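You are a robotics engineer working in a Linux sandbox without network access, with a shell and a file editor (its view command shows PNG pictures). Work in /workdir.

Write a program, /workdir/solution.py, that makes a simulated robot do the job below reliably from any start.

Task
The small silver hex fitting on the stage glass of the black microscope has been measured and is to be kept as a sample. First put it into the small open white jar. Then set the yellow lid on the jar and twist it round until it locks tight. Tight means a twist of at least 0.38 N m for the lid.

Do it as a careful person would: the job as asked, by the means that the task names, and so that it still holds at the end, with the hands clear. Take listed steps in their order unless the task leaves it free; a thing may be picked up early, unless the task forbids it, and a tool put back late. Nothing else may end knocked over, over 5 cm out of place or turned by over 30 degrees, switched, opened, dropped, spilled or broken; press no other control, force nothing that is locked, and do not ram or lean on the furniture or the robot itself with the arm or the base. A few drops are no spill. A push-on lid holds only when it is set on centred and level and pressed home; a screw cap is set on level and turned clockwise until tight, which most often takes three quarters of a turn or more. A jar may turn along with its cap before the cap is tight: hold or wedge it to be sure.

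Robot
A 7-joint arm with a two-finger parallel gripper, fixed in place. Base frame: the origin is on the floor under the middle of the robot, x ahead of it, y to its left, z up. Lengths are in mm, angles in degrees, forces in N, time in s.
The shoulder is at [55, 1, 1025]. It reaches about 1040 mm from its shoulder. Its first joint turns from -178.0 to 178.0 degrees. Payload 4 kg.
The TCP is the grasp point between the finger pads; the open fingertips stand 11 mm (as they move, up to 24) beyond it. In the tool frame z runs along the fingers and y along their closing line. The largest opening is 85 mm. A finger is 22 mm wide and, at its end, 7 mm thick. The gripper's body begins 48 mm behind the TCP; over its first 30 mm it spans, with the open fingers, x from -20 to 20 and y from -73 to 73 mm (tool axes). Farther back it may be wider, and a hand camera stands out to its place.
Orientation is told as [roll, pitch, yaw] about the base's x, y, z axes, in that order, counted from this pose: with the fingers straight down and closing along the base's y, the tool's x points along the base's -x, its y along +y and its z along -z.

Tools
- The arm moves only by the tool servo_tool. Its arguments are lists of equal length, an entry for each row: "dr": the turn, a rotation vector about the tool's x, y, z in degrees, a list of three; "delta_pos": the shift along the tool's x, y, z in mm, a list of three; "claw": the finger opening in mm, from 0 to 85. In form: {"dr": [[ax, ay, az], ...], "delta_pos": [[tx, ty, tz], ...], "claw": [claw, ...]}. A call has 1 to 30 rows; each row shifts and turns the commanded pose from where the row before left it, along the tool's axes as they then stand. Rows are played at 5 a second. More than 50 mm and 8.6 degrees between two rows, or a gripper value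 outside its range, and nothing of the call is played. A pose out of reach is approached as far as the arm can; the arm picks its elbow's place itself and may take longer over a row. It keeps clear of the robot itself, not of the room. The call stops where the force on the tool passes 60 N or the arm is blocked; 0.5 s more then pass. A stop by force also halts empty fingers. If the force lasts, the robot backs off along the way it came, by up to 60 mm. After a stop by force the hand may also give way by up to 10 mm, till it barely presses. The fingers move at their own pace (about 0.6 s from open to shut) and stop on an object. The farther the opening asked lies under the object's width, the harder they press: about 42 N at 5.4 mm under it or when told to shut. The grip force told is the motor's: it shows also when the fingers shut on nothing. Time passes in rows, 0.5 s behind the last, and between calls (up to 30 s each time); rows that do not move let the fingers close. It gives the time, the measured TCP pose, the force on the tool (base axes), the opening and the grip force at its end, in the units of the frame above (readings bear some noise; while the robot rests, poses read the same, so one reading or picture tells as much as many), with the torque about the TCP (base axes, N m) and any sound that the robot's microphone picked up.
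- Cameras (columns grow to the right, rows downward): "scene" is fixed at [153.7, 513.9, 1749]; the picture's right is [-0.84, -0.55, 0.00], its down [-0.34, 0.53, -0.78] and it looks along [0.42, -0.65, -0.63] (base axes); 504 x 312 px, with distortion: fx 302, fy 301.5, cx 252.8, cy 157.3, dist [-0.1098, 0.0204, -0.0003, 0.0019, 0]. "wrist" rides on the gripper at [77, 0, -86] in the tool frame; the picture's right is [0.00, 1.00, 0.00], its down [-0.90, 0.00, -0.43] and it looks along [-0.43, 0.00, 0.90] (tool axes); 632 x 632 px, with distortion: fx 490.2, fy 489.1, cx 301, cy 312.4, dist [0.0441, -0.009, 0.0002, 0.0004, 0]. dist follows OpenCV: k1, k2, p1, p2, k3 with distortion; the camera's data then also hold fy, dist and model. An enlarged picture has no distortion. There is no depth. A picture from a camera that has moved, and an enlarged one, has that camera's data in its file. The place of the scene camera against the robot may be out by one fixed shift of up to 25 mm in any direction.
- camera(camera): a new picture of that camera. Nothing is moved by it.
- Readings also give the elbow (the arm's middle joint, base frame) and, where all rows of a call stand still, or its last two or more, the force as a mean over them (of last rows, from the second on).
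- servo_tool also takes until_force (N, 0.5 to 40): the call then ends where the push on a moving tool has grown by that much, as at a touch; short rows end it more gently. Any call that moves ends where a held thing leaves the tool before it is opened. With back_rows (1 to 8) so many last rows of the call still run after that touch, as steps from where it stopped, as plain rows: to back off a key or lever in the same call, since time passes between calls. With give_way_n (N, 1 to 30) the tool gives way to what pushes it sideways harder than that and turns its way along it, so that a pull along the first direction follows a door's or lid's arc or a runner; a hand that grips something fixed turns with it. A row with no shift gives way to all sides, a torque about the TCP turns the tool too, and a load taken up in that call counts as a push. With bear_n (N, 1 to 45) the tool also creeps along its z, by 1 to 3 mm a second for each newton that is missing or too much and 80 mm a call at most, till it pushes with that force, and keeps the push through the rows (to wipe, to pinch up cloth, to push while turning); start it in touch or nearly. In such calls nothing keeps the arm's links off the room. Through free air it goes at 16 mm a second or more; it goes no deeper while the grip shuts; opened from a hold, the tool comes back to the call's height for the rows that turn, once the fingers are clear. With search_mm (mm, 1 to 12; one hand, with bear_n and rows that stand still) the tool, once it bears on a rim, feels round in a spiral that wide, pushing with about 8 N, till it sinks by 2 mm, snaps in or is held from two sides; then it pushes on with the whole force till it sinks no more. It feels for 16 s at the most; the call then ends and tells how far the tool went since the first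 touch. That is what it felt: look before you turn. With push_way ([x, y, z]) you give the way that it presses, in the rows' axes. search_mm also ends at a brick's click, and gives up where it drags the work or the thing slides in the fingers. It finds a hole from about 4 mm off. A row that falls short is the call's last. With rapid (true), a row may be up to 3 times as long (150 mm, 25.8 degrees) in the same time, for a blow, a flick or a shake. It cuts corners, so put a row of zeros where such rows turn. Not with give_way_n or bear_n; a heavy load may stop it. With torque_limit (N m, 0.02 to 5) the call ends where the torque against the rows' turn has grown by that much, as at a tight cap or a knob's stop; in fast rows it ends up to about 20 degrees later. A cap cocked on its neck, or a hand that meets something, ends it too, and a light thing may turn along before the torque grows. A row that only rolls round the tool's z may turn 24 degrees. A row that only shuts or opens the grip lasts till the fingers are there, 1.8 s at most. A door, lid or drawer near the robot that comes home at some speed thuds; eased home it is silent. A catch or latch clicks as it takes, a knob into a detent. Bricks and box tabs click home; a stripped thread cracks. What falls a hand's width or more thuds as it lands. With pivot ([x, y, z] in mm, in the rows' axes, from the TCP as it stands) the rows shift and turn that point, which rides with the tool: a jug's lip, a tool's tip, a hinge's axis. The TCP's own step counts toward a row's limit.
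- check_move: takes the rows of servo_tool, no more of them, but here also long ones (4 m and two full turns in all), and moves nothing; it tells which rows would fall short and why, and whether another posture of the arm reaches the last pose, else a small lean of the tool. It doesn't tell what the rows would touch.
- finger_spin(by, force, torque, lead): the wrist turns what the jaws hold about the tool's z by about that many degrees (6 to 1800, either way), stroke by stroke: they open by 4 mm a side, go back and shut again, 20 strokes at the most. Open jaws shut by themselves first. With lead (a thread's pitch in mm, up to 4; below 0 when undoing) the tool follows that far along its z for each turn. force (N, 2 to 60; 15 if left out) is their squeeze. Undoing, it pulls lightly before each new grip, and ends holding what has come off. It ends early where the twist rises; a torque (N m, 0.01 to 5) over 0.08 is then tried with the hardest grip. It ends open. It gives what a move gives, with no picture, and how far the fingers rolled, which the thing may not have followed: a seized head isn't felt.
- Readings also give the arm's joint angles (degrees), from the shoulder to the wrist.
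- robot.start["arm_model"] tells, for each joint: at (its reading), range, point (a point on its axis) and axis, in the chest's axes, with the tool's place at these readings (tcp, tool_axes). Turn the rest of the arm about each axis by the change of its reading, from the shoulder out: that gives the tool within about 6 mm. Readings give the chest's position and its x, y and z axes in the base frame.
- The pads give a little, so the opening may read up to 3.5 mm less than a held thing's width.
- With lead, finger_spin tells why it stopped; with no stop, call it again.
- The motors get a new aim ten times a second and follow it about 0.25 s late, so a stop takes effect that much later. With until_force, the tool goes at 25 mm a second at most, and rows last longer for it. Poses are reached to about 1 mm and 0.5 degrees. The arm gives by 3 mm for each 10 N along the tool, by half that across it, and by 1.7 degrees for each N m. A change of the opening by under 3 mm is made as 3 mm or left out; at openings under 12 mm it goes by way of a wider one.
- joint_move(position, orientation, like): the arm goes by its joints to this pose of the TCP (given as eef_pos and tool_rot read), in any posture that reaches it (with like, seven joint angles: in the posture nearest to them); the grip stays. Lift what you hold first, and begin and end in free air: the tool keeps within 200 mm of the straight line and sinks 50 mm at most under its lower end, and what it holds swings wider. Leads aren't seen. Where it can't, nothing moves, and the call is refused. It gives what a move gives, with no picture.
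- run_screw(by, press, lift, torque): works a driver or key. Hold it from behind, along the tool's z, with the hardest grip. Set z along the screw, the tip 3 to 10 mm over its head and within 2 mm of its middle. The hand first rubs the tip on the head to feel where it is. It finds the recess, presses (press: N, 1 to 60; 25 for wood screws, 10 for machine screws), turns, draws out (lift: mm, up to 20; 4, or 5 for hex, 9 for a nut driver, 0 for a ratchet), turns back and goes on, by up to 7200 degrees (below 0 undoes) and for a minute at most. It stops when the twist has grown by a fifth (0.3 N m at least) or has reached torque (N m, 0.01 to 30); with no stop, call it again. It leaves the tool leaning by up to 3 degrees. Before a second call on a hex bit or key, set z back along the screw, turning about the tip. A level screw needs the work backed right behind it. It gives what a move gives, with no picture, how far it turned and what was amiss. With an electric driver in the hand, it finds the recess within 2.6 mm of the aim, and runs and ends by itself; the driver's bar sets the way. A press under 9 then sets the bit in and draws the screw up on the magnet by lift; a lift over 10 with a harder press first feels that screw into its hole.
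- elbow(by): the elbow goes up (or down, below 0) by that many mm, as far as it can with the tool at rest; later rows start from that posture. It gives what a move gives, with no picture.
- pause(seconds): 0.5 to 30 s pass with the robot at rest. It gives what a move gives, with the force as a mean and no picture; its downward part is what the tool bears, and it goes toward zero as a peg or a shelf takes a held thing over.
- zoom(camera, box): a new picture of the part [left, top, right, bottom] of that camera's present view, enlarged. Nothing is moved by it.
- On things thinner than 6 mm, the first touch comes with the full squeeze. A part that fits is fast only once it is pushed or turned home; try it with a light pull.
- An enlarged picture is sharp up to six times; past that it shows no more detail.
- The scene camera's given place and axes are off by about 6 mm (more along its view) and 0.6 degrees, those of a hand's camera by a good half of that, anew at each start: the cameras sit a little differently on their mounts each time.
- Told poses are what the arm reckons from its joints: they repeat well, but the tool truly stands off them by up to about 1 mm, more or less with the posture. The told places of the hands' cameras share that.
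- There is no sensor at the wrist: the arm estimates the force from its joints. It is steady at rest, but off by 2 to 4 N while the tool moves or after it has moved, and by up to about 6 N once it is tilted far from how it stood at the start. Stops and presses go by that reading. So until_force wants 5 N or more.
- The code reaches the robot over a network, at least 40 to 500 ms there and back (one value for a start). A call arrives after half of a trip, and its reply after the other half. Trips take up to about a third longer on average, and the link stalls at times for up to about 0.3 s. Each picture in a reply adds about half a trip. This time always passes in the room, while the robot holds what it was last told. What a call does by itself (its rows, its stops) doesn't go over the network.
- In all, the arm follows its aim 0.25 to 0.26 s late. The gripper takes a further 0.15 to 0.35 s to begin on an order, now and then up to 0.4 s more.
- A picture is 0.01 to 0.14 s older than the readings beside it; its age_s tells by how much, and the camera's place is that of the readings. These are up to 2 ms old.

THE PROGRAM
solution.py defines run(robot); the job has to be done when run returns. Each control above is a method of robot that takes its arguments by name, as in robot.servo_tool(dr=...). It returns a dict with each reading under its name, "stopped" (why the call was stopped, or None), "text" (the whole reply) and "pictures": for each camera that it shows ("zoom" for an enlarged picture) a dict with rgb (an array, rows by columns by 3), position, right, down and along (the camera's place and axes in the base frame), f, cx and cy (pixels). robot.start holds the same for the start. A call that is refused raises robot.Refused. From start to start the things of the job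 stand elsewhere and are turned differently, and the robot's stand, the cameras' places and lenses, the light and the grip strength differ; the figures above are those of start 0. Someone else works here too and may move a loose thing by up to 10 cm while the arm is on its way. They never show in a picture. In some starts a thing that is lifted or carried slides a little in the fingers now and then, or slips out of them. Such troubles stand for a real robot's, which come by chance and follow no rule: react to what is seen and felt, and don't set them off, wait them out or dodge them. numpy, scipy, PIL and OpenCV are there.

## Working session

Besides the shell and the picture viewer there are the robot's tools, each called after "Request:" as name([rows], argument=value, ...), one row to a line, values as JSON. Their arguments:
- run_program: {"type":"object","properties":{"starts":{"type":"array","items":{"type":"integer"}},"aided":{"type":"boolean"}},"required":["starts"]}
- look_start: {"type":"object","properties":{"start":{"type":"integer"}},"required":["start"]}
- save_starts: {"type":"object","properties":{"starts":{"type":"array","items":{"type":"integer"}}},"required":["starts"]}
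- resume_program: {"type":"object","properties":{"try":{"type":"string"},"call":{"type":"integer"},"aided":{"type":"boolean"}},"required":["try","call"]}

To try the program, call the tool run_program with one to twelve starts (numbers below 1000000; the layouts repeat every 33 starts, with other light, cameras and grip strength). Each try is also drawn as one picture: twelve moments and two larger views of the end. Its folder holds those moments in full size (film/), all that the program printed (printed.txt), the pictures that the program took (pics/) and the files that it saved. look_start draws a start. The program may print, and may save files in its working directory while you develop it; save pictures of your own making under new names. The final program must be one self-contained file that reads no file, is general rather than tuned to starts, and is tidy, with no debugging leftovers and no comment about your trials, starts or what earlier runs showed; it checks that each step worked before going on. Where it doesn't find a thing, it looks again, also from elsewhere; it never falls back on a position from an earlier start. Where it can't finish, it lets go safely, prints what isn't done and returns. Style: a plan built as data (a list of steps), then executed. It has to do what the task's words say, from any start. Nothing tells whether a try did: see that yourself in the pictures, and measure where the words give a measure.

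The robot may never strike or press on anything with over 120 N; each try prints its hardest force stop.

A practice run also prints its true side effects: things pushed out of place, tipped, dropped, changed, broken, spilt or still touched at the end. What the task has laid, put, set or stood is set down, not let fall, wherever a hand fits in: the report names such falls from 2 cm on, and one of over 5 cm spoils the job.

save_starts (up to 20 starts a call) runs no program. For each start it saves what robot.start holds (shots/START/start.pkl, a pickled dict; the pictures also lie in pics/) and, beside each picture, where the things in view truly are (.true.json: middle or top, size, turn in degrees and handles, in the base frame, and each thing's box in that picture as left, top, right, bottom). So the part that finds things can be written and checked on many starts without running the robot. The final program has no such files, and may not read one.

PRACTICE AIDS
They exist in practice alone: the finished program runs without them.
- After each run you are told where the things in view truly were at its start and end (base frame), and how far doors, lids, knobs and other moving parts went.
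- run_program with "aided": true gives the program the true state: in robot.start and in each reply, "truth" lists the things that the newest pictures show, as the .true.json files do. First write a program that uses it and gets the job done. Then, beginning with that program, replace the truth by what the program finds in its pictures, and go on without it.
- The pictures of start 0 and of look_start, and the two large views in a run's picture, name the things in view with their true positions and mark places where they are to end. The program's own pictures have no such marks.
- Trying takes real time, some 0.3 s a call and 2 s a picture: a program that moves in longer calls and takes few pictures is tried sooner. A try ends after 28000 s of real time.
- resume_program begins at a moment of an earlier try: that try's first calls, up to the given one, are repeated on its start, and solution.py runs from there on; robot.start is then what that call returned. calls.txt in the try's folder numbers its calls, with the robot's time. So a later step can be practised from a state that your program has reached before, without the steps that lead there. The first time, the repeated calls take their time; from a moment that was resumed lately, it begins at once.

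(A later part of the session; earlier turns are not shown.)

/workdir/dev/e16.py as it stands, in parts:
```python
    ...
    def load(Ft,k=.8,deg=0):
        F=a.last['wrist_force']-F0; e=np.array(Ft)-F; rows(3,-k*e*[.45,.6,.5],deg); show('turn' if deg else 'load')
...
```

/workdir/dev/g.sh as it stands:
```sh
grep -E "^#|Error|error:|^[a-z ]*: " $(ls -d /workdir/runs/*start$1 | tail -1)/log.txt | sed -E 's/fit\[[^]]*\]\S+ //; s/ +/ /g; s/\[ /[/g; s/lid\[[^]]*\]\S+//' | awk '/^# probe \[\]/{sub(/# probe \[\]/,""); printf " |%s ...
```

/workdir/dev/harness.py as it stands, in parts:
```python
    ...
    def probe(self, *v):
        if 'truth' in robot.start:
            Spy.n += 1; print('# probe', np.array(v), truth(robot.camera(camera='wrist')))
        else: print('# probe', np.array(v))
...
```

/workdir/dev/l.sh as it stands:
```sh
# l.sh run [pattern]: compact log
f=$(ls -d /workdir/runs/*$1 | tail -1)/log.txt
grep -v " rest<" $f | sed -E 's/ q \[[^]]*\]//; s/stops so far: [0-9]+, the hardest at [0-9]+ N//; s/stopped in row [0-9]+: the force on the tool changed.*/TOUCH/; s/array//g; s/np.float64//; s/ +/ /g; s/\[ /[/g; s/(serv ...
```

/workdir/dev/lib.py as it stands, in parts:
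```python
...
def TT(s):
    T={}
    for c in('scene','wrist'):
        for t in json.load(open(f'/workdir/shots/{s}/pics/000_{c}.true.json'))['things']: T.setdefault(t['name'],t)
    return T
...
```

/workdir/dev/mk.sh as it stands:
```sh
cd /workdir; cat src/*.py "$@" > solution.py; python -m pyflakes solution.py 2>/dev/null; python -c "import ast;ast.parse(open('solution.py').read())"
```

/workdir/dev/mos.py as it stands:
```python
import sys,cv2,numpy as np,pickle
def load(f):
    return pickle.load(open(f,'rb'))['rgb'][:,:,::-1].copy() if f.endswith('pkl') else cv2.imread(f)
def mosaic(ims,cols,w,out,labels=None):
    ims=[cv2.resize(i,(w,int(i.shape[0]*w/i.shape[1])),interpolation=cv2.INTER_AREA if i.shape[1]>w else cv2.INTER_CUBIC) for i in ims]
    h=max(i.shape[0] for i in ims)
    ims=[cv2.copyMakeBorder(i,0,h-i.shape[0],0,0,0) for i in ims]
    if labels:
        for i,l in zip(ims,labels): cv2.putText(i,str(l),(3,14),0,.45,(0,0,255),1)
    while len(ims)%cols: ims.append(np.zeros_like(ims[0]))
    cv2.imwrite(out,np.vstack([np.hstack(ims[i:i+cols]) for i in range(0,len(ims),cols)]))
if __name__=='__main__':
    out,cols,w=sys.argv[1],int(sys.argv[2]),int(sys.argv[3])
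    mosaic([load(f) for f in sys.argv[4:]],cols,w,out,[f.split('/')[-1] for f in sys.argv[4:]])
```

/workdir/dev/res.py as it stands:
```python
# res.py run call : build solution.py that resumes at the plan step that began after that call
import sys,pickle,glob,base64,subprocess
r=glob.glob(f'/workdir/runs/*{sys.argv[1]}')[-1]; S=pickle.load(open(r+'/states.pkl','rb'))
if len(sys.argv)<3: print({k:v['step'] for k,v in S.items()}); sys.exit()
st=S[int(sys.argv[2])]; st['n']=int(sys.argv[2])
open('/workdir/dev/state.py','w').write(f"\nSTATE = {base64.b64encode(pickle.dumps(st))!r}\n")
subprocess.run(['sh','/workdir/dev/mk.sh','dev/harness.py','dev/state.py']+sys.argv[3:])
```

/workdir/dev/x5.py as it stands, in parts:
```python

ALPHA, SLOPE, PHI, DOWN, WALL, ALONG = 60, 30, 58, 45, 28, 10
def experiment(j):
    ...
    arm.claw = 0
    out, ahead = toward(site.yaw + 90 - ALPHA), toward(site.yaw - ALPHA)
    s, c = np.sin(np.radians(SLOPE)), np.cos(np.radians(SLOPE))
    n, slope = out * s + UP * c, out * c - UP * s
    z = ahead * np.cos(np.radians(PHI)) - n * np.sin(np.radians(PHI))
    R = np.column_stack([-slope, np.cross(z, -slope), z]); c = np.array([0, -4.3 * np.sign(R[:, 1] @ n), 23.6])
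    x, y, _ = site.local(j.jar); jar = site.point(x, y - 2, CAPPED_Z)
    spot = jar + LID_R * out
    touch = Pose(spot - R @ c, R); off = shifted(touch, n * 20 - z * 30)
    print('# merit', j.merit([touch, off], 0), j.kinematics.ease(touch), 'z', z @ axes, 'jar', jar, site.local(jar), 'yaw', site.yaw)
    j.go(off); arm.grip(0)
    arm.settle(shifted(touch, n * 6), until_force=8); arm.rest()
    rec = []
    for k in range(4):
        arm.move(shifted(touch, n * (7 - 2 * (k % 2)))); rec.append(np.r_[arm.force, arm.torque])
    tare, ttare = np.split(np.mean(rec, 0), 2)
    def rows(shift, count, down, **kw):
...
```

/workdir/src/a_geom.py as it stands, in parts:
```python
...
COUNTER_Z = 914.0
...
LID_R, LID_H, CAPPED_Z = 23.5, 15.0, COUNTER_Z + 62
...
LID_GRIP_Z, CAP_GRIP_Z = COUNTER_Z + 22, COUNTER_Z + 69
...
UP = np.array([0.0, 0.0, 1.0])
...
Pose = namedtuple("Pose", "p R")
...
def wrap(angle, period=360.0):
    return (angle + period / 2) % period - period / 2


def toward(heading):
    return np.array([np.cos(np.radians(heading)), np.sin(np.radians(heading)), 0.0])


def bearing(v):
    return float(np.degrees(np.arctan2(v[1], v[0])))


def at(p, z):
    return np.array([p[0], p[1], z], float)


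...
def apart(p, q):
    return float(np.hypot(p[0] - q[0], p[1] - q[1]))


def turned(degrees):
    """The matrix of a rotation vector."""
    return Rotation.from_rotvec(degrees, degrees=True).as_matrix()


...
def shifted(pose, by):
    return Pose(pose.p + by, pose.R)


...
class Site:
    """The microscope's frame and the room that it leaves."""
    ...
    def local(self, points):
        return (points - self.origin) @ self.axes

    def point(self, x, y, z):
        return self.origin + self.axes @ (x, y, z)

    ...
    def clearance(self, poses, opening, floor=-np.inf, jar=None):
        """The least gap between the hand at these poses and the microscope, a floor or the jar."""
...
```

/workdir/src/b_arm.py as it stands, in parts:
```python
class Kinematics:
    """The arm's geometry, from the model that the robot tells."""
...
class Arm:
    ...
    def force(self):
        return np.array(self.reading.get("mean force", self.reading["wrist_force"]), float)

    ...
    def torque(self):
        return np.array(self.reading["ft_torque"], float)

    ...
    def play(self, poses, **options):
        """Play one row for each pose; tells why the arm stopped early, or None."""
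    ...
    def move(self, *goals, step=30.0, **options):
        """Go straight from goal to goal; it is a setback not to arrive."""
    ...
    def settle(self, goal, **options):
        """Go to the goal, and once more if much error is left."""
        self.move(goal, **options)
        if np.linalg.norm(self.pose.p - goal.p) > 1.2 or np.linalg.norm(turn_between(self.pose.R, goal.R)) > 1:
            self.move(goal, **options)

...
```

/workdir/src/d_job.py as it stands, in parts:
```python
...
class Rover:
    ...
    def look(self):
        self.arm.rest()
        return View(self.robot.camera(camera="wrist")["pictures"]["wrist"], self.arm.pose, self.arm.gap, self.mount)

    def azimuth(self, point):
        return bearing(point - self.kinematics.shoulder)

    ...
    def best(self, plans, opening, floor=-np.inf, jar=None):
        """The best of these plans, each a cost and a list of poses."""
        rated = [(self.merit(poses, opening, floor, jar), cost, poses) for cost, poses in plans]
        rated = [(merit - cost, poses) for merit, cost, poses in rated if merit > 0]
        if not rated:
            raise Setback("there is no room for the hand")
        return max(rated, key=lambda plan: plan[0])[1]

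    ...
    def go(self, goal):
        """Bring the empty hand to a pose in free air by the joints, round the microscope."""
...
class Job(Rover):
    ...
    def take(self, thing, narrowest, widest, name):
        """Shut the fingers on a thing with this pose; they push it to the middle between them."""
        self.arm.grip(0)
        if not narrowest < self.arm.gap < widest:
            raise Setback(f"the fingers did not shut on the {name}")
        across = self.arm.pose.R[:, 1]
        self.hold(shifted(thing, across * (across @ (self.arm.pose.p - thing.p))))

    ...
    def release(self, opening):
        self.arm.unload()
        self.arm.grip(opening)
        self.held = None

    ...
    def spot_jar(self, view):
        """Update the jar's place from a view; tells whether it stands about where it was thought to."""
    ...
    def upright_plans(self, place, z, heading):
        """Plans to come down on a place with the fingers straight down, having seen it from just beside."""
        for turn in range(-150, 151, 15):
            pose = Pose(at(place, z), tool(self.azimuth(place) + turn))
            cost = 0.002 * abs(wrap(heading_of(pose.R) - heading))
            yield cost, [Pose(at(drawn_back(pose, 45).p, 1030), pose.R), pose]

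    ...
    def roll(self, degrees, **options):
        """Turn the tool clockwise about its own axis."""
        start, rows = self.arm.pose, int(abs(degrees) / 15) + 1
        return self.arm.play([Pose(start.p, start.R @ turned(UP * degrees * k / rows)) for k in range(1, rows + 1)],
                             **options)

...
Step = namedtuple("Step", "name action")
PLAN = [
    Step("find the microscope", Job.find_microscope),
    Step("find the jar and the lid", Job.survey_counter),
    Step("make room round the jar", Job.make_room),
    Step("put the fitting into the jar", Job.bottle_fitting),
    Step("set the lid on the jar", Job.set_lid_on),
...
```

View /workdir/start0/pics/000_scene.png

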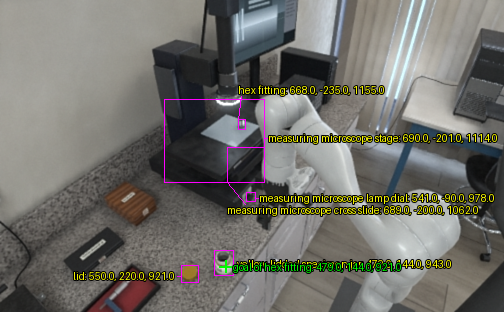

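```bash
cd /workdir; cat dev/lay.py dev/lib.py; cat dev/e18.py; python - <<'E'
import pickle
S=pickle.load(open('dev/sites.pkl','rb')); print(type(S),len(S)); print(S[0] if isinstance(S,list) else list(S.items())[0])
E
ls runs | tail -12; ls shots | head -50 | tr '\n' ' '; nproc
```

```text
exec(open('/workdir/dev/lib.py').read())
S=pickle.load(open('/workdir/dev/sites.pkl','rb'))
print(sorted(S))
for s in range(33):
    T=TT(s); d=pickle.load(open(f'/workdir/shots/{s}/start.pkl','rb')); k=Kinematics(d)
    if s not in S: print(s,'no site',{n[:6]:t['centre'] for n,t in T.items()}); continue
    site=Site(*S[s]); L=lambda n: site.local(np.array(T[n]['centre']))[:2].round() if n in T else None
    out=[]
    for psi in (35,15):
        R=tool(site.yaw-90+psi,70); p=Pose(site.point(-60,206,970.5)-14*R[:,2],R); out.append(round(np.linalg.norm(k.wrist(p))))
    print(s,'yaw',round(site.yaw),'sh',site.local(k.shoulder)[:2].round(),'fit',L(FIT),'jar',L(JAR),'lid',L('lid'),'wedge',out,round(k.hand_length))
import glob,pickle,json,time,sys
exec(''.join(open(f).read() for f in sorted(glob.glob('/workdir/src/*.py'))))
np.set_printoptions(precision=2,suppress=True,linewidth=200)
sys.path.insert(0,'/workdir/dev')
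from mos import mosaic
def TT(s):
    T={}
    for c in('scene','wrist'):
        for t in json.load(open(f'/workdir/shots/{s}/pics/000_{c}.true.json'))['things']: T.setdefault(t['name'],t)
    return T
def V(p,mount=np.zeros(6)):
    return View(p['pic']) if p['tag']=='scene' else View(p['pic'],Pose(*p['pose']),p['gap'],mount)
SH=np.array([60,0,1025.])
JAR='yellow-lidded specimen jar'; STAGE='measuring microscope stage'; FIT='hex fitting'
def run(robot):
    a,jm,tr=setup(robot); turn,rel,unload=extra(a,robot)
    c=np.array(truth(robot.start,'lid')['centre'])
    R=tool(20,0)
    jm([370,60,1250],tool(10,0)); jm([c[0],c[1],1060],R)
    def show(n): r=a.last; print('#',n,r['eef_pos'],r['wrist_force'],r['finger_gap'],r['finger_force'])
    def un():
        for i in range(3): unload()
    # capacity of the grip: hold the lid by its top part and press down
    a.claw=62; a.go([c[0],c[1],960],R); a.go([c[0],c[1],941],R); a.grip(0); a.grip(0); show('grip')
    for i in range(9):
        turn(0,2,dz=2.0); show('press')
    un(); a.grip(62); a.go([c[0],c[1],970],R); a.grip(28)
    a.go([c[0],c[1],958],R); a.go([c[0],c[1],940],R,step=2,until_force=6); show('top')
    def drag(n,N,ds,ax=0):
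        turn(0,7,bear_n=N)
        for d in ds:
            v=[0,0,0]; v[ax]=d
            a.last=robot.servo_tool(dr=[[0,0,0]],delta_pos=[v],claw=[a.claw],bear_n=N); show(n)
        a.note(robot.pause(seconds=3)); show('pause')
        un()
    drag('lid',40,(4,4,4,4,-4,-4,-4,-4,-4))
    a.go(a.p+[0,0,20],R); a.go([c[0]-70,c[1]-10,970],R); a.go([c[0]-70,c[1]-10,945],R); a.go([c[0]-70,c[1]-10,925],R,step=2,until_force=6); show('counter')
    drag('tips',20,(4,4,4,4,-4,-4,-4,-4,-4))
    a.go(a.p+[0,0,60],R)
<class 'dict'> 14
(3, (array([ 594.93333333, -149.6       ,    0.        ]), np.float64(-0.33333333333334103)))
039_start0
040_start0
041_start0
042_start0
043_start0
044_start4
045_start4
046_start4
047_start4
048_start4
049_start4
050_start4
0 1 10 11 12 13 14 15 16 17 18 19 2 20 21 22 23 24 25 26 27 28 29 3 30 31 32 4 5 6 7 8 9 2
```

```bash
cd /workdir; cat > dev/lay2.py <<'E'
exec(open('/workdir/dev/lib.py').read())
S=pickle.load(open('/workdir/dev/sites.pkl','rb'))
for s in range(33):
    T=TT(s); d=pickle.load(open(f'/workdir/shots/{s}/start.pkl','rb')); k=Kinematics(d)
    st=T.get(STAGE); 
    print(s, st and (st['centre'], st.get('yaw')), S.get(s) and (S[s][0][:2].round(), round(S[s][1])), [n[:28] for n in T if n not in (STAGE,)] if not st else '')
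E
python dev/lay2.py
```

```text
0 ([690.0, -201.0, 1114.0], None) None 
1 ([630.0, 275.0, 1114.0], None) None 
2 None None ['hex fitting', 'yellow-lidded specimen jar']
3 None (array([ 595., -150.]), 0) ['hex fitting', 'yellow-lidded specimen jar', 'lid', 'outside micrometer', 'micrometer case', 'instrument case', 'measuring microscope lamp di', 'third counter unit shallow d']
4 None None ['hex fitting', 'yellow-lidded specimen jar', 'measuring microscope lamp di', 'lid']
5 ([740.0, -251.0, 1114.0], None) (array([ 727., -279.]), 1) 
6 ([690.0, -201.0, 1114.0], None) None 
7 ([590.0, 49.0, 1114.0], None) None 
8 None None ['hex fitting', 'yellow-lidded specimen jar', 'lid', 'measuring microscope lamp di', 'measuring microscope front f', 'third counter unit shallow d']
9 ([690.0, -201.0, 1114.0], None) (array([ 684., -230.]), 0) 
10 ([690.0, -251.0, 1114.0], None) None 
11 ([640.0, -251.0, 1114.0], None) None 
12 ([690.0, 49.0, 1114.0], None) (array([697.,  68.]), 0) 
13 ([740.0, -251.0, 1114.0], None) None 
14 ([590.0, -351.0, 1114.0], None) None 
15 ([740.0, -251.0, 1114.0], None) (array([ 739., -238.]), 0) 
16 ([740.0, -251.0, 1114.0], None) (array([ 750., -253.]), -1) 
17 None (array([ 316., -653.]), -45) ['hex fitting', 'yellow-lidded specimen jar', 'lid', 'outside micrometer', 'micrometer case', 'measuring microscope lamp di']
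18 None None ['hex fitting', 'yellow-lidded specimen jar', 'measuring microscope lamp di', 'lid', 'measuring microscope front f']
19 None (array([ 446., -739.]), -44) ['hex fitting', 'yellow-lidded specimen jar', 'lid', 'outside micrometer', 'micrometer case']
20 ([807.0, 28.0, 1114.0], None) (array([793.,  15.]), 45) 
21 ([665.0, 169.0, 1114.0], None) (array([674., 159.]), 46) 
22 None (array([470., 514.]), 89) ['hex fitting', 'yellow-lidded specimen jar', 'measuring microscope front f', 'measuring microscope lamp di']
23 ([740.0, -251.0, 1114.0], None) None 
24 ([640.0, -301.0, 1114.0], None) None 
25 None (array([ 303., -717.]), -45) ['hex fitting', 'yellow-lidded specimen jar', 'lid']
26 ([690.0, -301.0, 1114.0], None) None 
27 ([690.0, -251.0, 1114.0], None) (array([ 701., -266.]), 0) 
28 ([740.0, -201.0, 1114.0], None) None 
29 ([736.0, 28.0, 1114.0], None) None 
30 ([690.0, -251.0, 1114.0], None) (array([ 690., -261.]), 0) 
31 ([640.0, -201.0, 1114.0], None) None 
32 ([690.0, -251.0, 1114.0], None) None 
```

```bash
cd /workdir; cat > dev/lay2.py <<'E'
exec(open('/workdir/dev/lib.py').read())
S=pickle.load(open('/workdir/dev/sites.pkl','rb')); out={}
for s in range(33):
    T=TT(s); d=pickle.load(open(f'/workdir/shots/{s}/start.pkl','rb')); k=Kinematics(d)
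    C=lambda key: next((np.array(t['centre']) for n,t in T.items() if key in n),None)
    st,dial,front,fit=C('microscope stage'),C('lamp di'),C('front f'),C('hex')
    if st is not None:
        yaw=wrap(bearing(dial-st)-bearing((-149,111))) if dial is not None else (S[s][1] if s in S else 0)
        o=st
    elif dial is not None:
        yaws=[S[s][1]] if s in S else [0,45,-45,90,-90]
        yaw=min(yaws,key=lambda y: apart(dial-turned(UP*y)@(-149,111,0),fit)); o=dial-turned(UP*yaw)@(-149,111,0)
    elif s in S: o,yaw=S[s]
    else: print(s,'?',fit,C('jar')); continue
    yaw=45*round(yaw/45); site=Site(o,yaw); out[s]=(site.origin,yaw)
    print(s,yaw,site.local(k.shoulder)[:2].round(),'fit',site.local(fit)[:2].round(),'jar',site.local(C('jar'))[:2].round(),end=' ;; ')
pickle.dump(out,open('/workdir/dev/sites2.pkl','wb'))
E
python dev/lay2.py
```

```text
0 0 [-630.  201.] fit [-22. -34.] jar [-211.  345.] ;; 1 45 [-597.  209.] fit [11. 41.] jar [-178.  218.] ;; 2 ? [ 328. -718. 1155.] [ 424. -482.  943.]
3 0 [-529.  152.] fit [ 40. -42.] jar [-114.  329.] ;; 4 0 [-680.  251.] fit [ 3. 42.] jar [ -2. 382.] ;; 5 0 [-680.  251.] fit [-34.  49.] jar [ 29. 285.] ;; 6 0 [-630.  201.] fit [-9. -7.] jar [-55. 490.] ;; 7 0 [-530.  -49.] fit [ 49. -12.] jar [-181.  418.] ;; 8 0 [-630.  301.] fit [20.  3.] jar [  1. 463.] ;; 9 0 [-630.  201.] fit [-57. -51.] jar [-169.  340.] ;; 10 0 [-630.  251.] fit [ -4. -17.] jar [-30. 320.] ;; 11 0 [-580.  251.] fit [-45.  55.] jar [ -9. 490.] ;; 12 0 [-630.  -49.] fit [ 15. -32.] jar [-186.  227.] ;; 13 0 [-680.  251.] fit [-47.  56.] jar [-209.  476.] ;; 14 0 [-530.  351.] fit [-1. 29.] jar [  6. 268.] ;; 15 0 [-680.  251.] fit [-12.  49.] jar [-73. 296.] ;; 16 0 [-680.  251.] fit [36. 22.] jar [ 24. 215.] ;; 17 -45 [-647.  244.] fit [33.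 -8.] jar [-70. 373.] ;; 18 0 [-680.  251.] fit [ 22. -15.] jar [-50. 369.] ;; 19 -45 [-795.  250.] fit [37.  2.] jar [-88. 214.] ;; 20 45 [-548.  508.] fit [-33.  42.] jar [-27. 235.] ;; 21 45 [-547.  308.] fit [48. -8.] jar [-61. 314.] ;; 22 90 [-488.  394.] fit [-38. -53.] jar [ 82. 240.] ;; 23 0 [-680.  251.] fit [-4. 60.] jar [-235.  204.] ;; 24 0 [-580.  301.] fit [36. 54.] jar [-112.  320.] ;; 25 -45 [-678.  335.] fit [59. -4.] jar [-106.  228.] ;; 26 0 [-630.  301.] fit [34. 33.] jar [-184.  201.] ;; 27 0 [-630.  251.] fit [-26. -52.] jar [-72. 380.] ;; 28 0 [-680.  201.] fit [-37.  54.] jar [-109.  335.] ;; 29 45 [-498.  458.] fit [ 31. -14.] jar [ 28. 251.] ;; 30 0 [-630.  251.] fit [14. -7.] jar [-154.  219.] ;; 31 0 [-580.  201.] fit [-20.  35.] jar [-171.  428.] ;; 32 0 [-630.  251.] fit [-48.  23.] jar [-215.  605.] ;; 
```

```bash
cd /workdir; cat > dev/lay3.py <<'E'
exec(open('/workdir/dev/lib.py').read())
S=pickle.load(open('/workdir/dev/sites2.pkl','rb'))
def touch(site,x,ALPHA,SLOPE,PHI,gam,side):
    out, ahead = toward(site.yaw + 90 - ALPHA), toward(site.yaw - ALPHA)
    s, c = np.sin(np.radians(SLOPE)), np.cos(np.radians(SLOPE))
    n, slope = out * s + UP * c, out * c - UP * s
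    z = ahead * np.cos(np.radians(PHI)) - n * np.sin(np.radians(PHI))
    R = turned(n*gam)@np.column_stack([side*slope, np.cross(z, side*slope), z]); c = np.array([0, -4.3 * np.sign(R[:, 1] @ n), 23.6])
    p=Pose(site.point(x,206,CAPPED_Z)+LID_R*out-R@c,R)
    return [p,shifted(p,n*25),shifted(p,site.axes@(-5,-12,-3))]
L={}
for s,(o,yaw) in S.items():
    site=Site(o,yaw); k=Kinematics(pickle.load(open(f'/workdir/shots/{s}/start.pkl','rb')))
    L.setdefault(tuple(site.local(k.shoulder)[:2].round(-1)),(s,site,k))
print(list(L))
site0=Site((0,0),0)
for side in (1,-1):
  for PHI in (55,65,80):
    for gam in (-40,-20,0,20,40):
        row=[]
        for x in (-110,-80,-50,-20):
            cl=site0.clearance(touch(site0,x,60,30,PHI,gam,side),0)
            e=[min(map(k.ease,touch(site,x,60,30,PHI,gam,side))) for s,site,k in L.values()]
            row.append(f"x{x}: cl{cl:3.0f} ok{sum(v>0.1 for v in e):2d}")
        print(side,PHI,gam,' | '.join(row))
E
python dev/lay3.py
```

```text
[(np.float64(-630.0), np.float64(200.0)), (np.float64(-600.0), np.float64(210.0)), (np.float64(-530.0), np.float64(150.0)), (np.float64(-680.0), np.float64(250.0)), (np.float64(-530.0), np.float64(-50.0)), (np.float64(-630.0), np.float64(300.0)), (np.float64(-630.0), np.float64(250.0)), (np.float64(-580.0), np.float64(250.0)), (np.float64(-630.0), np.float64(-50.0)), (np.float64(-530.0), np.float64(350.0)), (np.float64(-650.0), np.float64(240.0)), (np.float64(-800.0), np.float64(250.0)), (np.float64(-550.0), np.float64(510.0)), (np.float64(-550.0), np.float64(310.0)), (np.float64(-490.0), np.float64(390.0)), (np.float64(-580.0), np.float64(300.0)), (np.float64(-680.0), np.float64(340.0)), (np.float64(-680.0), np.float64(200.0)), (np.float64(-500.0), np.float64(460.0)), (np.float64(-580.0),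 np.float64(200.0))]
1 55 -40 x-110: cl 48 ok 5 | x-80: cl 48 ok 4 | x-50: cl 48 ok 3 | x-20: cl 48 ok 3
1 55 -20 x-110: cl 46 ok12 | x-80: cl 46 ok 8 | x-50: cl 46 ok 6 | x-20: cl 46 ok 5
1 55 0 x-110: cl 34 ok17 | x-80: cl 34 ok16 | x-50: cl 34 ok14 | x-20: cl 34 ok11
1 55 20 x-110: cl 11 ok18 | x-80: cl 11 ok18 | x-50: cl 11 ok16 | x-20: cl 11 ok15
1 55 40 x-110: cl  0 ok19 | x-80: cl  0 ok18 | x-50: cl  0 ok18 | x-20: cl  0 ok17
1 65 -40 x-110: cl 30 ok 5 | x-80: cl 30 ok 4 | x-50: cl 30 ok 3 | x-20: cl 30 ok 2
1 65 -20 x-110: cl 28 ok 9 | x-80: cl 28 ok 6 | x-50: cl 28 ok 5 | x-20: cl 28 ok 4
1 65 0 x-110: cl 20 ok15 | x-80: cl 20 ok12 | x-50: cl 20 ok 9 | x-20: cl 20 ok 7
1 65 20 x-110: cl  0 ok17 | x-80: cl  0 ok15 | x-50: cl  0 ok13 | x-20: cl  0 ok10
1 65 40 x-110: cl  0 ok18 | x-80: cl  0 ok18 | x-50: cl  0 ok14 | x-20: cl  0 ok12
1 80 -40 x-110: cl  0 ok 5 | x-80: cl  0 ok 4 | x-50: cl  0 ok 2 | x-20: cl  1 ok 1
1 80 -20 x-110: cl  6 ok 6 | x-80: cl  6 ok 5 | x-50: cl  6 ok 3 | x-20: cl  6 ok 2
1 80 0 x-110: cl  0 ok 9 | x-80: cl  0 ok 6 | x-50: cl  0 ok 5 | x-20: cl  0 ok 3
1 80 20 x-110: cl  0 ok11 | x-80: cl  0 ok 8 | x-50: cl  0 ok 5 | x-20: cl  0 ok 3
1 80 40 x-110: cl  0 ok12 | x-80: cl  0 ok 9 | x-50: cl  0 ok 7 | x-20: cl  0 ok 4
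-1 55 -40 x-110: cl 48 ok 4 | x-80: cl 48 ok 3 | x-50: cl 48 ok 1 | x-20: cl 48 ok 0
-1 55 -20 x-110: cl 46 ok 2 | x-80: cl 46 ok 0 | x-50: cl 46 ok 1 | x-20: cl 46 ok 1
-1 55 0 x-110: cl 32 ok12 | x-80: cl 23 ok15 | x-50: cl 23 ok13 | x-20: cl 23 ok11
-1 55 20 x-110: cl  9 ok18 | x-80: cl  0 ok18 | x-50: cl  0 ok16 | x-20: cl  0 ok15
-1 55 40 x-110: cl  0 ok19 | x-80: cl  0 ok18 | x-50: cl  0 ok18 | x-20: cl  0 ok17
-1 65 -40 x-110: cl 30 ok 3 | x-80: cl 30 ok 2 | x-50: cl 30 ok 0 | x-20: cl 30 ok 0
-1 65 -20 x-110: cl 28 ok 1 | x-80: cl 28 ok 1 | x-50: cl 28 ok 2 | x-20: cl 28 ok 3
-1 65 0 x-110: cl 14 ok14 | x-80: cl  9 ok11 | x-50: cl  9 ok 9 | x-20: cl  9 ok 7
-1 65 20 x-110: cl  0 ok17 | x-80: cl  0 ok15 | x-50: cl  0 ok13 | x-20: cl  0 ok10
-1 65 40 x-110: cl  0 ok18 | x-80: cl  0 ok18 | x-50: cl  0 ok14 | x-20: cl  0 ok12
-1 80 -40 x-110: cl  6 ok 1 | x-80: cl  6 ok 0 | x-50: cl  6 ok 0 | x-20: cl  6 ok 0
-1 80 -20 x-110: cl  6 ok 4 | x-80: cl  6 ok 5 | x-50: cl  6 ok 3 | x-20: cl  6 ok 2
-1 80 0 x-110: cl  0 ok 9 | x-80: cl  0 ok 6 | x-50: cl  0 ok 5 | x-20: cl  0 ok 3
-1 80 20 x-110: cl  0 ok11 | x-80: cl  0 ok 8 | x-50: cl  0 ok 5 | x-20: cl  0 ok 3
-1 80 40 x-110: cl  0 ok12 | x-80: cl  0 ok 9 | x-50: cl  0 ok 7 | x-20: cl  0 ok 4
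```

```bash
cd /workdir; cat > dev/lay4.py <<'E'
exec(open('/workdir/dev/lib.py').read())
S=pickle.load(open('/workdir/dev/sites2.pkl','rb'))
def touch(site,x,ALPHA,SLOPE,gam):
    out, ahead = toward(site.yaw + 90 - ALPHA), toward(site.yaw - ALPHA)
    s, c = np.sin(np.radians(SLOPE)), np.cos(np.radians(SLOPE))
    n, slope = out * s + UP * c, out * c - UP * s
    z = ahead * np.cos(np.radians(gam)) + slope * np.sin(np.radians(gam))
    R = np.column_stack([n, np.cross(z, n), z]); c = np.array([-11, 0, 9])
    p=Pose(site.point(x,206,CAPPED_Z)+LID_R*out-R@c,R)
    return [p,shifted(p,n*25),shifted(p,site.axes@(-5,-12,-3))]
L={}
for s,(o,yaw) in S.items():
    site=Site(o,yaw); k=Kinematics(pickle.load(open(f'/workdir/shots/{s}/start.pkl','rb')))
    L.setdefault(tuple(site.local(k.shoulder)[:2].round(-1)),(s,site,k))
site0=Site((0,0),0)
for al in (55,65):
  for SL in (20,30,40):
    for gam in (25,35,45,55):
        row=[]; ok=np.zeros(len(L),bool)
        for x in (-110,-80,-50,-20,10):
            cl=site0.clearance(touch(site0,x,al,SL,gam),0); fl=site0.clearance(touch(site0,x,al,SL,gam),0,COUNTER_Z)
            e=np.array([min(map(k.ease,touch(site,x,al,SL,gam))) for s,site,k in L.values()]); ok|=(e>0.15)&(fl>6)
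            row.append(f"x{x}: cl{cl:3.0f}/{fl:3.0f} ok{sum(e>0.15):2d}")
        print(al,SL,gam,' | '.join(row),ok.sum())
E
python dev/lay4.py
```

```text
55 20 25 x-110: cl 59/ 25 ok13 | x-80: cl 45/ 25 ok14 | x-50: cl 43/ 25 ok15 | x-20: cl 43/ 25 ok16 | x10: cl 43/ 25 ok17 17
55 20 35 x-110: cl 49/ 30 ok 8 | x-80: cl 29/ 29 ok11 | x-50: cl 27/ 27 ok14 | x-20: cl 26/ 26 ok16 | x10: cl 18/ 18 ok16 17
55 20 45 x-110: cl 40/ 36 ok 5 | x-80: cl 14/ 14 ok 7 | x-50: cl 12/ 12 ok 9 | x-20: cl 10/ 10 ok11 | x10: cl  0/  0 ok12 11
55 20 55 x-110: cl 29/ 29 ok 2 | x-80: cl  3/  3 ok 2 | x-50: cl  0/  0 ok 2 | x-20: cl  0/  0 ok 2 | x10: cl  0/  0 ok 2 2
55 30 25 x-110: cl 59/ 32 ok13 | x-80: cl 46/ 32 ok15 | x-50: cl 45/ 32 ok15 | x-20: cl 45/ 32 ok17 | x10: cl 45/ 32 ok19 19
55 30 35 x-110: cl 48/ 40 ok 9 | x-80: cl 32/ 32 ok13 | x-50: cl 30/ 30 ok15 | x-20: cl 27/ 27 ok16 | x10: cl 24/ 24 ok17 18
55 30 45 x-110: cl 35/ 35 ok 7 | x-80: cl 16/ 16 ok 9 | x-50: cl 15/ 15 ok13 | x-20: cl  4/  4 ok15 | x10: cl  0/  0 ok17 13
55 30 55 x-110: cl 24/ 24 ok 3 | x-80: cl  3/  3 ok 4 | x-50: cl  2/  2 ok 6 | x-20: cl  0/  0 ok 7 | x10: cl  0/  0 ok 9 3
55 40 25 x-110: cl 58/ 39 ok14 | x-80: cl 49/ 39 ok15 | x-50: cl 49/ 39 ok17 | x-20: cl 49/ 39 ok18 | x10: cl 49/ 39 ok20 20
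55 40 35 x-110: cl 44/ 44 ok13 | x-80: cl 35/ 35 ok15 | x-50: cl 35/ 35 ok15 | x-20: cl 35/ 35 ok17 | x10: cl 35/ 35 ok17 17
55 40 45 x-110: cl 29/ 29 ok12 | x-80: cl 22/ 22 ok14 | x-50: cl 20/ 20 ok17 | x-20: cl  9/  9 ok18 | x10: cl  9/  9 ok19 19
55 40 55 x-110: cl 16/ 16 ok 9 | x-80: cl  9/  9 ok11 | x-50: cl  0/  0 ok13 | x-20: cl  0/  0 ok13 | x10: cl  0/  0 ok12 11
65 20 25 x-110: cl 63/ 25 ok15 | x-80: cl 54/ 25 ok16 | x-50: cl 54/ 25 ok18 | x-20: cl 54/ 25 ok18 | x10: cl 54/ 25 ok20 20
65 20 35 x-110: cl 53/ 30 ok13 | x-80: cl 39/ 30 ok14 | x-50: cl 39/ 30 ok15 | x-20: cl 39/ 30 ok16 | x10: cl 37/ 30 ok18 18
65 20 45 x-110: cl 44/ 36 ok 8 | x-80: cl 24/ 24 ok12 | x-50: cl 23/ 23 ok15 | x-20: cl 15/ 15 ok16 | x10: cl 10/ 10 ok17 18
65 20 55 x-110: cl 35/ 35 ok 5 | x-80: cl  9/  9 ok 8 | x-50: cl  7/  7 ok 9 | x-20: cl  0/  0 ok11 | x10: cl  0/  0 ok12 9
65 30 25 x-110: cl 61/ 32 ok15 | x-80: cl 54/ 32 ok17 | x-50: cl 54/ 32 ok18 | x-20: cl 54/ 32 ok19 | x10: cl 54/ 32 ok20 20
65 30 35 x-110: cl 49/ 40 ok14 | x-80: cl 39/ 39 ok15 | x-50: cl 39/ 39 ok16 | x-20: cl 39/ 39 ok18 | x10: cl 39/ 39 ok20 20
65 30 45 x-110: cl 36/ 36 ok11 | x-80: cl 25/ 25 ok15 | x-50: cl 25/ 25 ok16 | x-20: cl 16/ 16 ok17 | x10: cl 15/ 15 ok17 18
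65 30 55 x-110: cl 24/ 24 ok 9 | x-80: cl 11/ 11 ok10 | x-50: cl  9/  9 ok13 | x-20: cl  0/  0 ok14 | x10: cl  0/  0 ok17 13
65 40 25 x-110: cl 59/ 39 ok16 | x-80: cl 56/ 39 ok18 | x-50: cl 56/ 39 ok18 | x-20: cl 56/ 39 ok20 | x10: cl 56/ 39 ok20 20
65 40 35 x-110: cl 45/ 45 ok15 | x-80: cl 41/ 41 ok17 | x-50: cl 41/ 41 ok18 | x-20: cl 41/ 41 ok19 | x10: cl 41/ 41 ok20 20
65 40 45 x-110: cl 30/ 30 ok14 | x-80: cl 26/ 26 ok15 | x-50: cl 26/ 26 ok17 | x-20: cl 23/ 23 ok17 | x10: cl 23/ 23 ok18 18
65 40 55 x-110: cl 16/ 16 ok12 | x-80: cl 12/ 12 ok15 | x-50: cl  3/  3 ok16 | x-20: cl  0/  0 ok16 | x10: cl  0/  0 ok17 15
```

```bash
cd /workdir; python - <<'E'
s=open('dev/x5.py').read()
s=s.replace("ALPHA, SLOPE, PHI, DOWN, WALL, ALONG = 60, 30, 58, 45, 28, 10","ALPHA, SLOPE, GAM, DOWN, WALL, ALONG = 60, 30, 30, 45, 28, 10")
s=s.replace("""    z = ahead * np.cos(np.radians(PHI)) - n * np.sin(np.radians(PHI))
    R = np.column_stack([-slope, np.cross(z, -slope), z]); c = np.array([0, -4.3 * np.sign(R[:, 1] @ n), 23.6])
""","""    z = ahead * np.cos(np.radians(GAM)) + slope * np.sin(np.radians(GAM))
    R = np.column_stack([n, np.cross(z, n), z]); c = np.array([-11, 0, 9.])
""")
s=s.replace("off = shifted(touch, n * 20 - z * 30)","off = shifted(touch, n * 40)")
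open('dev/x5.py','w').write(s)
E
python dev/res.py 045_start4 120 dev/x5.py
```

```text
(no output)
```

Request:
resume_program(try="runs/045_start4", call=120, aided=true)

```text
start 4: the program ran to its end; ended at 274 s after 21 calls; force stops 0; side effects: none; picture: runs/051_start4/film.png
truly, at the start (base frame, mm): hex fitting middle [743.0, -209.0, 1155.0], turned -68.0 degrees; yellow-lidded specimen jar middle [738.0, 131.0, 943.0], turned -35.0 degrees; measuring microscope lamp dial middle [591.0, -140.0, 978.0], turned to 180.0 degrees (shut 0.0, open 180.0); lid middle [550.0, 256.0, 921.0], turned -90.0 degrees
truly, at the end (base frame, mm): lid middle [657.0, -44.0, 968.0], turned -143.0 degrees; measuring microscope lamp dial middle [591.0, -140.0, 978.0], turned to 180.0 degrees (shut 0.0, open 180.0); measuring microscope cross slide middle [739.0, -250.0, 1062.0], slid to 0.0 (shut -20.0, open 20.0); measuring microscope stage middle [740.0, -251.0, 1114.0], slid to 0.0 (shut -20.0, open 20.0); third counter unit shallow drawer middle [680.0, 105.0, 766.0], slid to 0.0 (shut 0.0, open 394.0); instrument case middle [900.0, 176.0, 944.0], turned -90.0 degrees; measuring microscope front feed screw middle [574.0, -313.0, 1062.0], turned to 0.0 degrees (shut -3600.0, open 3600.0); fourth counter unit shallow drawer middle [680.0, -360.0, 765.0], slid to 0.0 (shut 0.0, open 394.0); instrument case middle [850.0, 376.0, 927.0], turned -93.0 degrees
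truly, parts that move: measuring microscope lamp dial turns from 0 (shut) to 180 (open) degrees: 180 at the start, 180 to 180 on the way, 180 at the end; third counter unit shallow drawer slides from 0 (shut) to 394 (open) mm: 0 at the start, 0 to 0 on the way, 0 at the end; measuring microscope cross slide slides from -20 (shut) to 20 (open) mm: 0 at the start, 0 to 0 on the way, 0 at the end; measuring microscope stage slides from -20 (shut) to 20 (open) mm: 0 at the start, 0 to 0 on the way, 0 at the end; measuring microscope front feed screw turns from -3600 (shut) to 3600 (open) degrees: 0 at the start, 0 to 0 on the way, 0 at the end; fourth counter unit shallow drawer slides from 0 (shut) to 394 (open) mm: 0 at the start, 0 to 0 on the way, 0 at the end
```

```bash
cd /workdir; sh dev/g.sh 4
```

```text
# merit 1 1 z [0.8 -0.5 -0.2] jar [659.5 -43.8 976. ] [-78.5 207.5 976. ] yaw 0.0
# touch -0.9173029789686034
# F [1.9 5.1 8.6] P [19.3 10.5 -1.3] Q [20.1 -7.6] tq 0.08 wr 0.29 [-2. -6.] | jar[659, -45, 943]y-106t0  REL -27
# F [4. 14.1 24.5] P [20.3 9.2 -1.8] Q [16.2 4.5] tq 0.25 wr 0.17 [-2.5 -8. ] | jar[659, -45, 943]y-107t1  REL -29
# F [6.3 18.9 38.4] P [20.4 8.3 -2.2] Q [17. 7.7] tq 0.33 wr 0.28 [-2.8 -6.2] | jar[658, -45, 942]y-107t1  REL -31
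# F [8.3 23. 44.2] P [20. 8.2 -2.1] Q [18. 8.6] tq 0.39 wr 0.36 [-2.1 -5.7] | jar[658, -45, 942]y-108t1  REL -32
# F [-0.6 2. 2.2] P [21. 7.5 -1. ] Q [73.2 -46.8] tq 0.05 wr -0.02 [-1.3 -4.5] | jar[657, -44, 943]y-109t1  REL -34
# stopped in row 3: the arm was blocked; the commanded pose is now the measured one | jar[657, -44, 943]y-110t0  REL -33
```

```bash
cd /workdir; sh dev/l.sh 045_start4 "." 190 | awk '/STEP set the lid/,/STEP twist/' | tail -52 | grep -v "^ " | cut -c1-150
```

```text
73 PIC 18 take_lid<set_lid_on<action fit[586, 80, 933]y-5t0 jar[586, 79, 943]y47t0 lid[550, 256, 921]y-90t0
74 t148 move<take_lid<set_lid_on [550. 257.3 975.3] h27.6 t0.0 r0.0 F [-0.3 0.7 0.8] Tz -0.02 g 62.3 0.0 
75 t150 move<settle<take_lid [549.6 255.7 935.3] h28.1 t0.1 r0.0 F [-1.4 1.3 2.4] Tz 0.21 g 62.3 0.1 
76 t152 grip<take<take_lid [549.7 255.7 935.5] h28.1 t0.0 r0.0 F [-1.4 1.3 2.4] Tz 0.21 g 47.1 20.4 
77 t153 move<take_lid<set_lid_on [549.8 255.6 1030.1] h27.6 t0.1 r0.0 F [0.2 0.3 -0.5] Tz 0.06 g 47.1 21.6 
79 t156 move<carry<set_lid_on [543.3 61.8 1030. ] h23.4 t0.1 r-0.1 F [0.6 3.6 0.4] Tz -0.06 g 47.1 20.7 
81 PIC 19 set_lid_on<action fit[586, 80, 933]y-5t0 jar[586, 79, 943]y47t0 lid[544, 62, 1016]y-95t0 REL -142
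82 t159 move<set_lid_on<action [586.5 79.4 1006.9] h23.4 t0.1 r0.1 F [-1.4 0.1 -0.7] Tz 0.06 g 47.1 20.9 
84 PIC 20 set_lid_on<action fit[586, 80, 933]y-5t0 jar[586, 79, 943]y47t0 lid[586, 79, 994]y-97t1 REL -144
85 t162 move<settle<set_lid_on [586.4 79.2 997.6] h23.4 t0.0 r0.0 F [-0.4 0.6 0.1] Tz 0.09 g 47.1 20.3 
86 t164 feel<set_lid_on<action [586.4 79.4 992.1] h23.4 t0.1 r0.0 F [0.2 0.9 1.9] Tz 0.05 g 47.1 20.6 TOUCH
87 t182 set_lid_on<action [586.7 82.7 983.6] h22.8 t0.1 r-0.0 F [-2.7 -0.4 8.4] Tz 0.1 g 47.1 21.0 the tool went since the first touch: [-0.1, 3.5, -0
STEP run the lid down its thread call 87
88 t187 roll<run_lid_down<action [588.6 82.5 981.6] h-151.3 t0.5 r0.0 F [1. 1.3 13.7] Tz 0.09 g 47.1 20.6 
89 t188 unload<release<run_lid_down [588.2 82.8 981.8] h-151.4 t0.1 r0.1 F [0.2 0.8 5.8] Tz 0.08 g 47.1 20.6 
90 t190 grip<release<run_lid_down [588.2 82.8 981.8] h-151.4 t0.1 r0.1 F [-0.1 1.1 0.5] Tz 0.07 g 62.3 0.0 
91 t195 roll<run_lid_down<action [587.8 83.8 978.5] h79.0 t0.2 r0.1 F [-0.6 1.4 0.1] Tz 0.08 g 62.3 0.1 
92 t196 move<settle<run_lid_down [587.8 82.4 983. ] h79.0 t0.3 r-0.3 F [0.3 1.1 -0.9] Tz 0.02 g 62.3 0.1 
93 t198 grip<take<run_lid_down [587.8 82.5 982.9] h79.0 t0.3 r-0.3 F [0.3 1.2 -0.8] Tz 0.02 g 47.1 20.6 
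94 t204 roll<run_lid_down<action [589.9 82.3 982. ] h-130.9 t0.7 r-0.4 F [0.3 0. 13.8] Tz 0.11 g 47.1 21.1 
95 t205 unload<release<run_lid_down [589.9 82.3 982.1] h-131.1 t0.5 r-0.2 F [1.8 0.3 4.7] Tz 0.02 g 47.1 21.1 
96 t207 grip<release<run_lid_down [589.9 82.2 982.2] h-131.2 t0.6 r-0.2 F [0.8 0.5 -0.6] Tz 0.01 g 62.3 0.1 
97 t208 roll<run_lid_down<action [588.4 82.2 977.9] h-110.8 t0.4 r0.3 F [-0.6 0.6 -0.3] Tz 0.04 g 62.3 0.0 
98 t209 move<settle<run_lid_down [590. 82.2 982.7] h-111.1 t0.1 r-0.1 F [-0.9 1.2 0.2] Tz 0.08 g 62.3 0.1 
99 t211 grip<take<run_lid_down [589.9 82.3 982.4] h-111.1 t0.1 r-0.1 F [-0.7 1.6 0.3] Tz 0.08 g 47.1 20.7 
100 t212 roll<run_lid_down<action [591.5 81.9 982.2] h-126.1 t0.5 r-0.4 F [-1.8 1.2 13. ] Tz -0.03 g 47.1 21.0 
101 t214 unload<release<run_lid_down [590.7 82.2 982.3] h-126.3 t0.6 r-0.4 F [0.7 2. 6.8] Tz 0.02 g 47.1 20.8 
102 t214 unload<release<run_lid_down [589.6 83.5 982.5] h-126.3 t0.3 r-0.2 F [0.9 0.6 2.1] Tz 0.01 g 47.1 20.7 
103 t216 grip<release<run_lid_down [589.8 83.5 981.2] h-126.3 t0.3 r-0.2 F [1. 1.2 1. ] Tz 0.1 g 62.3 0.2 
104 t217 move<run_lid_down<action [589.8 84.2 1051.4] h-126.3 t0.3 r-0.2 F [-1.1 0.2 -0.1] Tz 0.07 g 62.3 0.1 
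STEP wedge the jar call 104
105 t222 swing<go<take_jar [560.4 148.2 1220. ] h-65.2 t69.7 r-0.1 F [3.3 0.6 -2.1] Tz -0.53 g 62.3 0.0 
106 t224 swing<go<take_jar [560.3 148.5 1034.7] h-64.8 t70.1 r-0.1 F [2. -0.8 0.3] Tz -0.09 g 62.3 0.1 
108 PIC 21 take_jar<wedge_jar<action fit[590, 81, 933]y-162t0 jar[589, 83, 943]y-110t0 lid[589, 83, 968]y-137t0 REL -27
109 t229 move<take_jar<wedge_jar [561. 147.5 975. ] h-65.4 t70.0 r-0.1 F [3.1 -0.4 -0.6] Tz -0.21 g 66.5 0.0 
111 PIC 22 take_jar<wedge_jar<action fit[590, 81, 933]y-162t0 jar[589, 83, 943]y-110t0 lid[589, 83, 968]y-137t0 REL -27
112 t233 move<settle<take_jar [582. 98.3 975.2] h-64.9 t70.0 r-0.1 F [1.8 1.4 -1. ] Tz -0.39 g 66.5 0.1 
113 t236 grip<take<take_jar [581.9 98.5 975.5] h-64.9 t70.1 r0.2 F [2.3 0.6 -1. ] Tz -0.45 g 47.1 21.0 
114 t239 move<bring_jar<wedge_jar [651.7 -14. 979.2] h-60.1 t69.9 r0.1 F [2.6 -2.1 -2.4] Tz -0.23 g 47.1 20.7 
115 t242 feel<wedge_jar<action [651.6 -29.9 978.8] h-60.1 t69.9 r0.1 F [2.5 -0.2 -2.2] Tz -0.28 g 47.1 20.7 TOUCH
116 t244 feel<set_jar_down<wedge_jar [651.9 -29.3 975.5] h-60.1 t70.3 r-0.0 F [2.4 0.5 -0.1] Tz -0.31 g 47.1 20.9 TOUCH
117 t245 grip<release<set_jar_down [651.9 -29.3 975.6] h-60.1 t69.8 r0.1 F [2.2 0.8 -0.5] Tz -0.33 g 61.9 0.1 
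118 t247 move<wedge_jar<action [621.8 23. 1015.7] h-60.1 t69.7 r0.1 F [2.4 -0.5 -3. ] Tz -0.34 g 61.9 0.0 
120 PIC 23 wedge_jar<action fit[661, -45, 933]y-158t0 jar[660, -43, 943]y-106t0 lid[660, -43, 968]y-133t0 REL -27
STEP twist the lid tight call 120
```

```bash
cd /workdir; sh dev/l.sh 051_start4 "." 190 | grep -v "^#" | cut -c1-170 | tail -22
```

```text
start jar[660, -43, 943]y-106t0 lid[660, -43, 968]y-133t0 REL -27
STEP twist the lid tight call 120
121 t252 swing<go<experiment [695. -14.4 1022.7] h-26.4 t75.5 r24.7 F [3.5 -1.2 -0.9] Tz 0.07 g 61.9 0.0 
122 t254 grip<experiment<action [695. -14.3 1022.6] h-26.4 t75.5 r24.7 F [3.3 -1.2 -0.9] Tz 0.09 g 0.0 16.0 
123 t256 move<settle<experiment [679. -23.4 992.4] h-26.4 t75.5 r24.7 F [3.7 -1.3 -2.6] Tz 0.09 g 0.0 15.8 
125 t258 move<experiment<action [680.5 -23.5 993.7] h-25.8 t75.4 r25.1 F [2.9 -1.5 -2.8] Tz 0.02 g 0.0 16.5 
126 t259 move<experiment<action [679.8 -22.5 992.5] h-26.6 t75.9 r24.8 F [3.7 -1.6 -1.7] Tz 0.02 g 0.0 16.0 
127 t260 move<experiment<action [680.4 -22.9 993.8] h-26.4 t75.5 r24.7 F [2.1 -1.9 -3.5] Tz 0.12 g 0.0 15.8 
128 t261 move<experiment<action [679. -22.8 991.8] h-26.4 t75.5 r24.7 F [3.2 -1.7 -1.9] Tz 0.12 g 0.0 15.7 
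129 t263 feel<experiment<action [676.3 -24.7 987.3] h-26.4 t75.5 r24.8 F [3.2 -1.5 -1.1] Tz 0.04 g 0.0 10.6 TOUCH
130 t264 rows<experiment<action [676.1 -25.8 986.5] h-26.2 t76.0 r24.5 F [4.9 3.4 6.1] Tz 0.31 g 0.0 11.3 
132 t266 rows<experiment<action [676.8 -27.1 985.9] h-26.4 t77.1 r23.9 F [7. 12.4 22. ] Tz 0.06 g 0.0 10.7 
134 t268 rows<experiment<action [676.6 -28.1 985.5] h-26.4 t77.9 r23.3 F [9.3 17.2 35.9] Tz 0.13 g 0.0 11.0 
136 t270 rows<experiment<action [676. -28.2 985.6] h-26.1 t78.3 r23.0 F [11.3 21.3 41.7] Tz 0.18 g 0.0 11.2 
138 t272 rows<experiment<action [676.9 -29. 986.6] h-25.5 t78.6 r22.9 F [2.4 0.3 -0.3] Tz 0.01 g 0.0 15.8 stops so far: 1 stopped in row 3: the arm was blocked; the comma
140 t274 move<experiment<action [683.5 -26.7 997.9] h-25.5 t78.4 r23.1 F [1.3 -1.6 -4.5] Tz 0.12 g 0.0 15.9 stops so far: 1
The fitting is in the jar and the lid is tight.
```

```bash
cd /workdir; cat > dev/x7.py <<'E'

def experiment(j):
    arm = j.arm
    arm.claw = 62
    sight, grasp = j.best(j.upright_plans(j.jar, CAP_GRIP_Z, j.azimuth(j.jar)), 62)
    j.go(sight); j.spot_jar(j.look())
    arm.move(Pose(at(j.jar, 1010), grasp.R)); arm.settle(Pose(at(j.jar, CAP_GRIP_Z), grasp.R))
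    j.take(Pose(j.jar, np.eye(3)), 43, 50, "lid"); j.probe()
    def wiggle(push, by, n):
        tz = []
        arm.play([arm.pose] * 5, bear_n=push)
        for k in range(n):
            s = (1, -1)[k % 2]
            j.roll(s * by, bear_n=push); tz.append(s * arm.torque[2])
        print('# push', push, 'Fz', arm.force[2], 'Tz', np.round(np.array(tz) * 100), 'mean', round(np.mean(tz), 3)); j.probe()
    j.roll(-120, bear_n=30); j.probe()
    wiggle(6, 30, 12); wiggle(40, 30, 12)
    j.roll(30, bear_n=40); j.probe(); j.roll(-30, bear_n=40); j.probe()
    j.release(62); arm.move(shifted(arm.pose, UP * 70))
PLAN[:] = [Step("wedge the jar", experiment)]
ATTEMPTS = 1
E
python dev/res.py 032_start0; python dev/res.py 032_start0 96 dev/x7.py; grep -l "bear_n" dev/e*.py; grep -n "6.2\|0.233" -r dev/*.py | head
```

```text
{0: 'find the microscope', 7: 'find the jar and the lid', 22: 'put the fitting into the jar', 63: 'set the lid on the jar', 80: 'run the lid down its thread', 96: 'wedge the jar', 112: 'twist the lid tight', 158: 'put the jar back'}
dev/e10.py
dev/e11.py
dev/e14.py
dev/e17.py
dev/e18.py
dev/e6.py
dev/e7.py
dev/e8.py
dev/e9.py
dev/e16.py:23:    load((3,12,12));load((6,22,22)); load((9,34,34)); load((10,34,34));  load((10,34,34)); rel()
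dev/m1.py:7:print('glass',on_plane(w4,[(370,148),(520,200),(406,281),(249,202)],1140)-S)
dev/m1.py:10:print('stage',on_plane(w5,[(56,255),(496,360),(523,86),(305,68)],1140)-S)
dev/m3.py:4:for s in [0,1,3,4,9,10,13,16,21,32]:
dev/pv.py:8:n=len(idx); cols=min(n,4 if n<=12 else 6); w=min(632,1700//cols)
dev/v2.py:2:for s in (7,14,16,29):
dev/v3.py:10:  for s in (7,14,16,29):
dev/v4.py:2:for s in (7,14,16,29):
```

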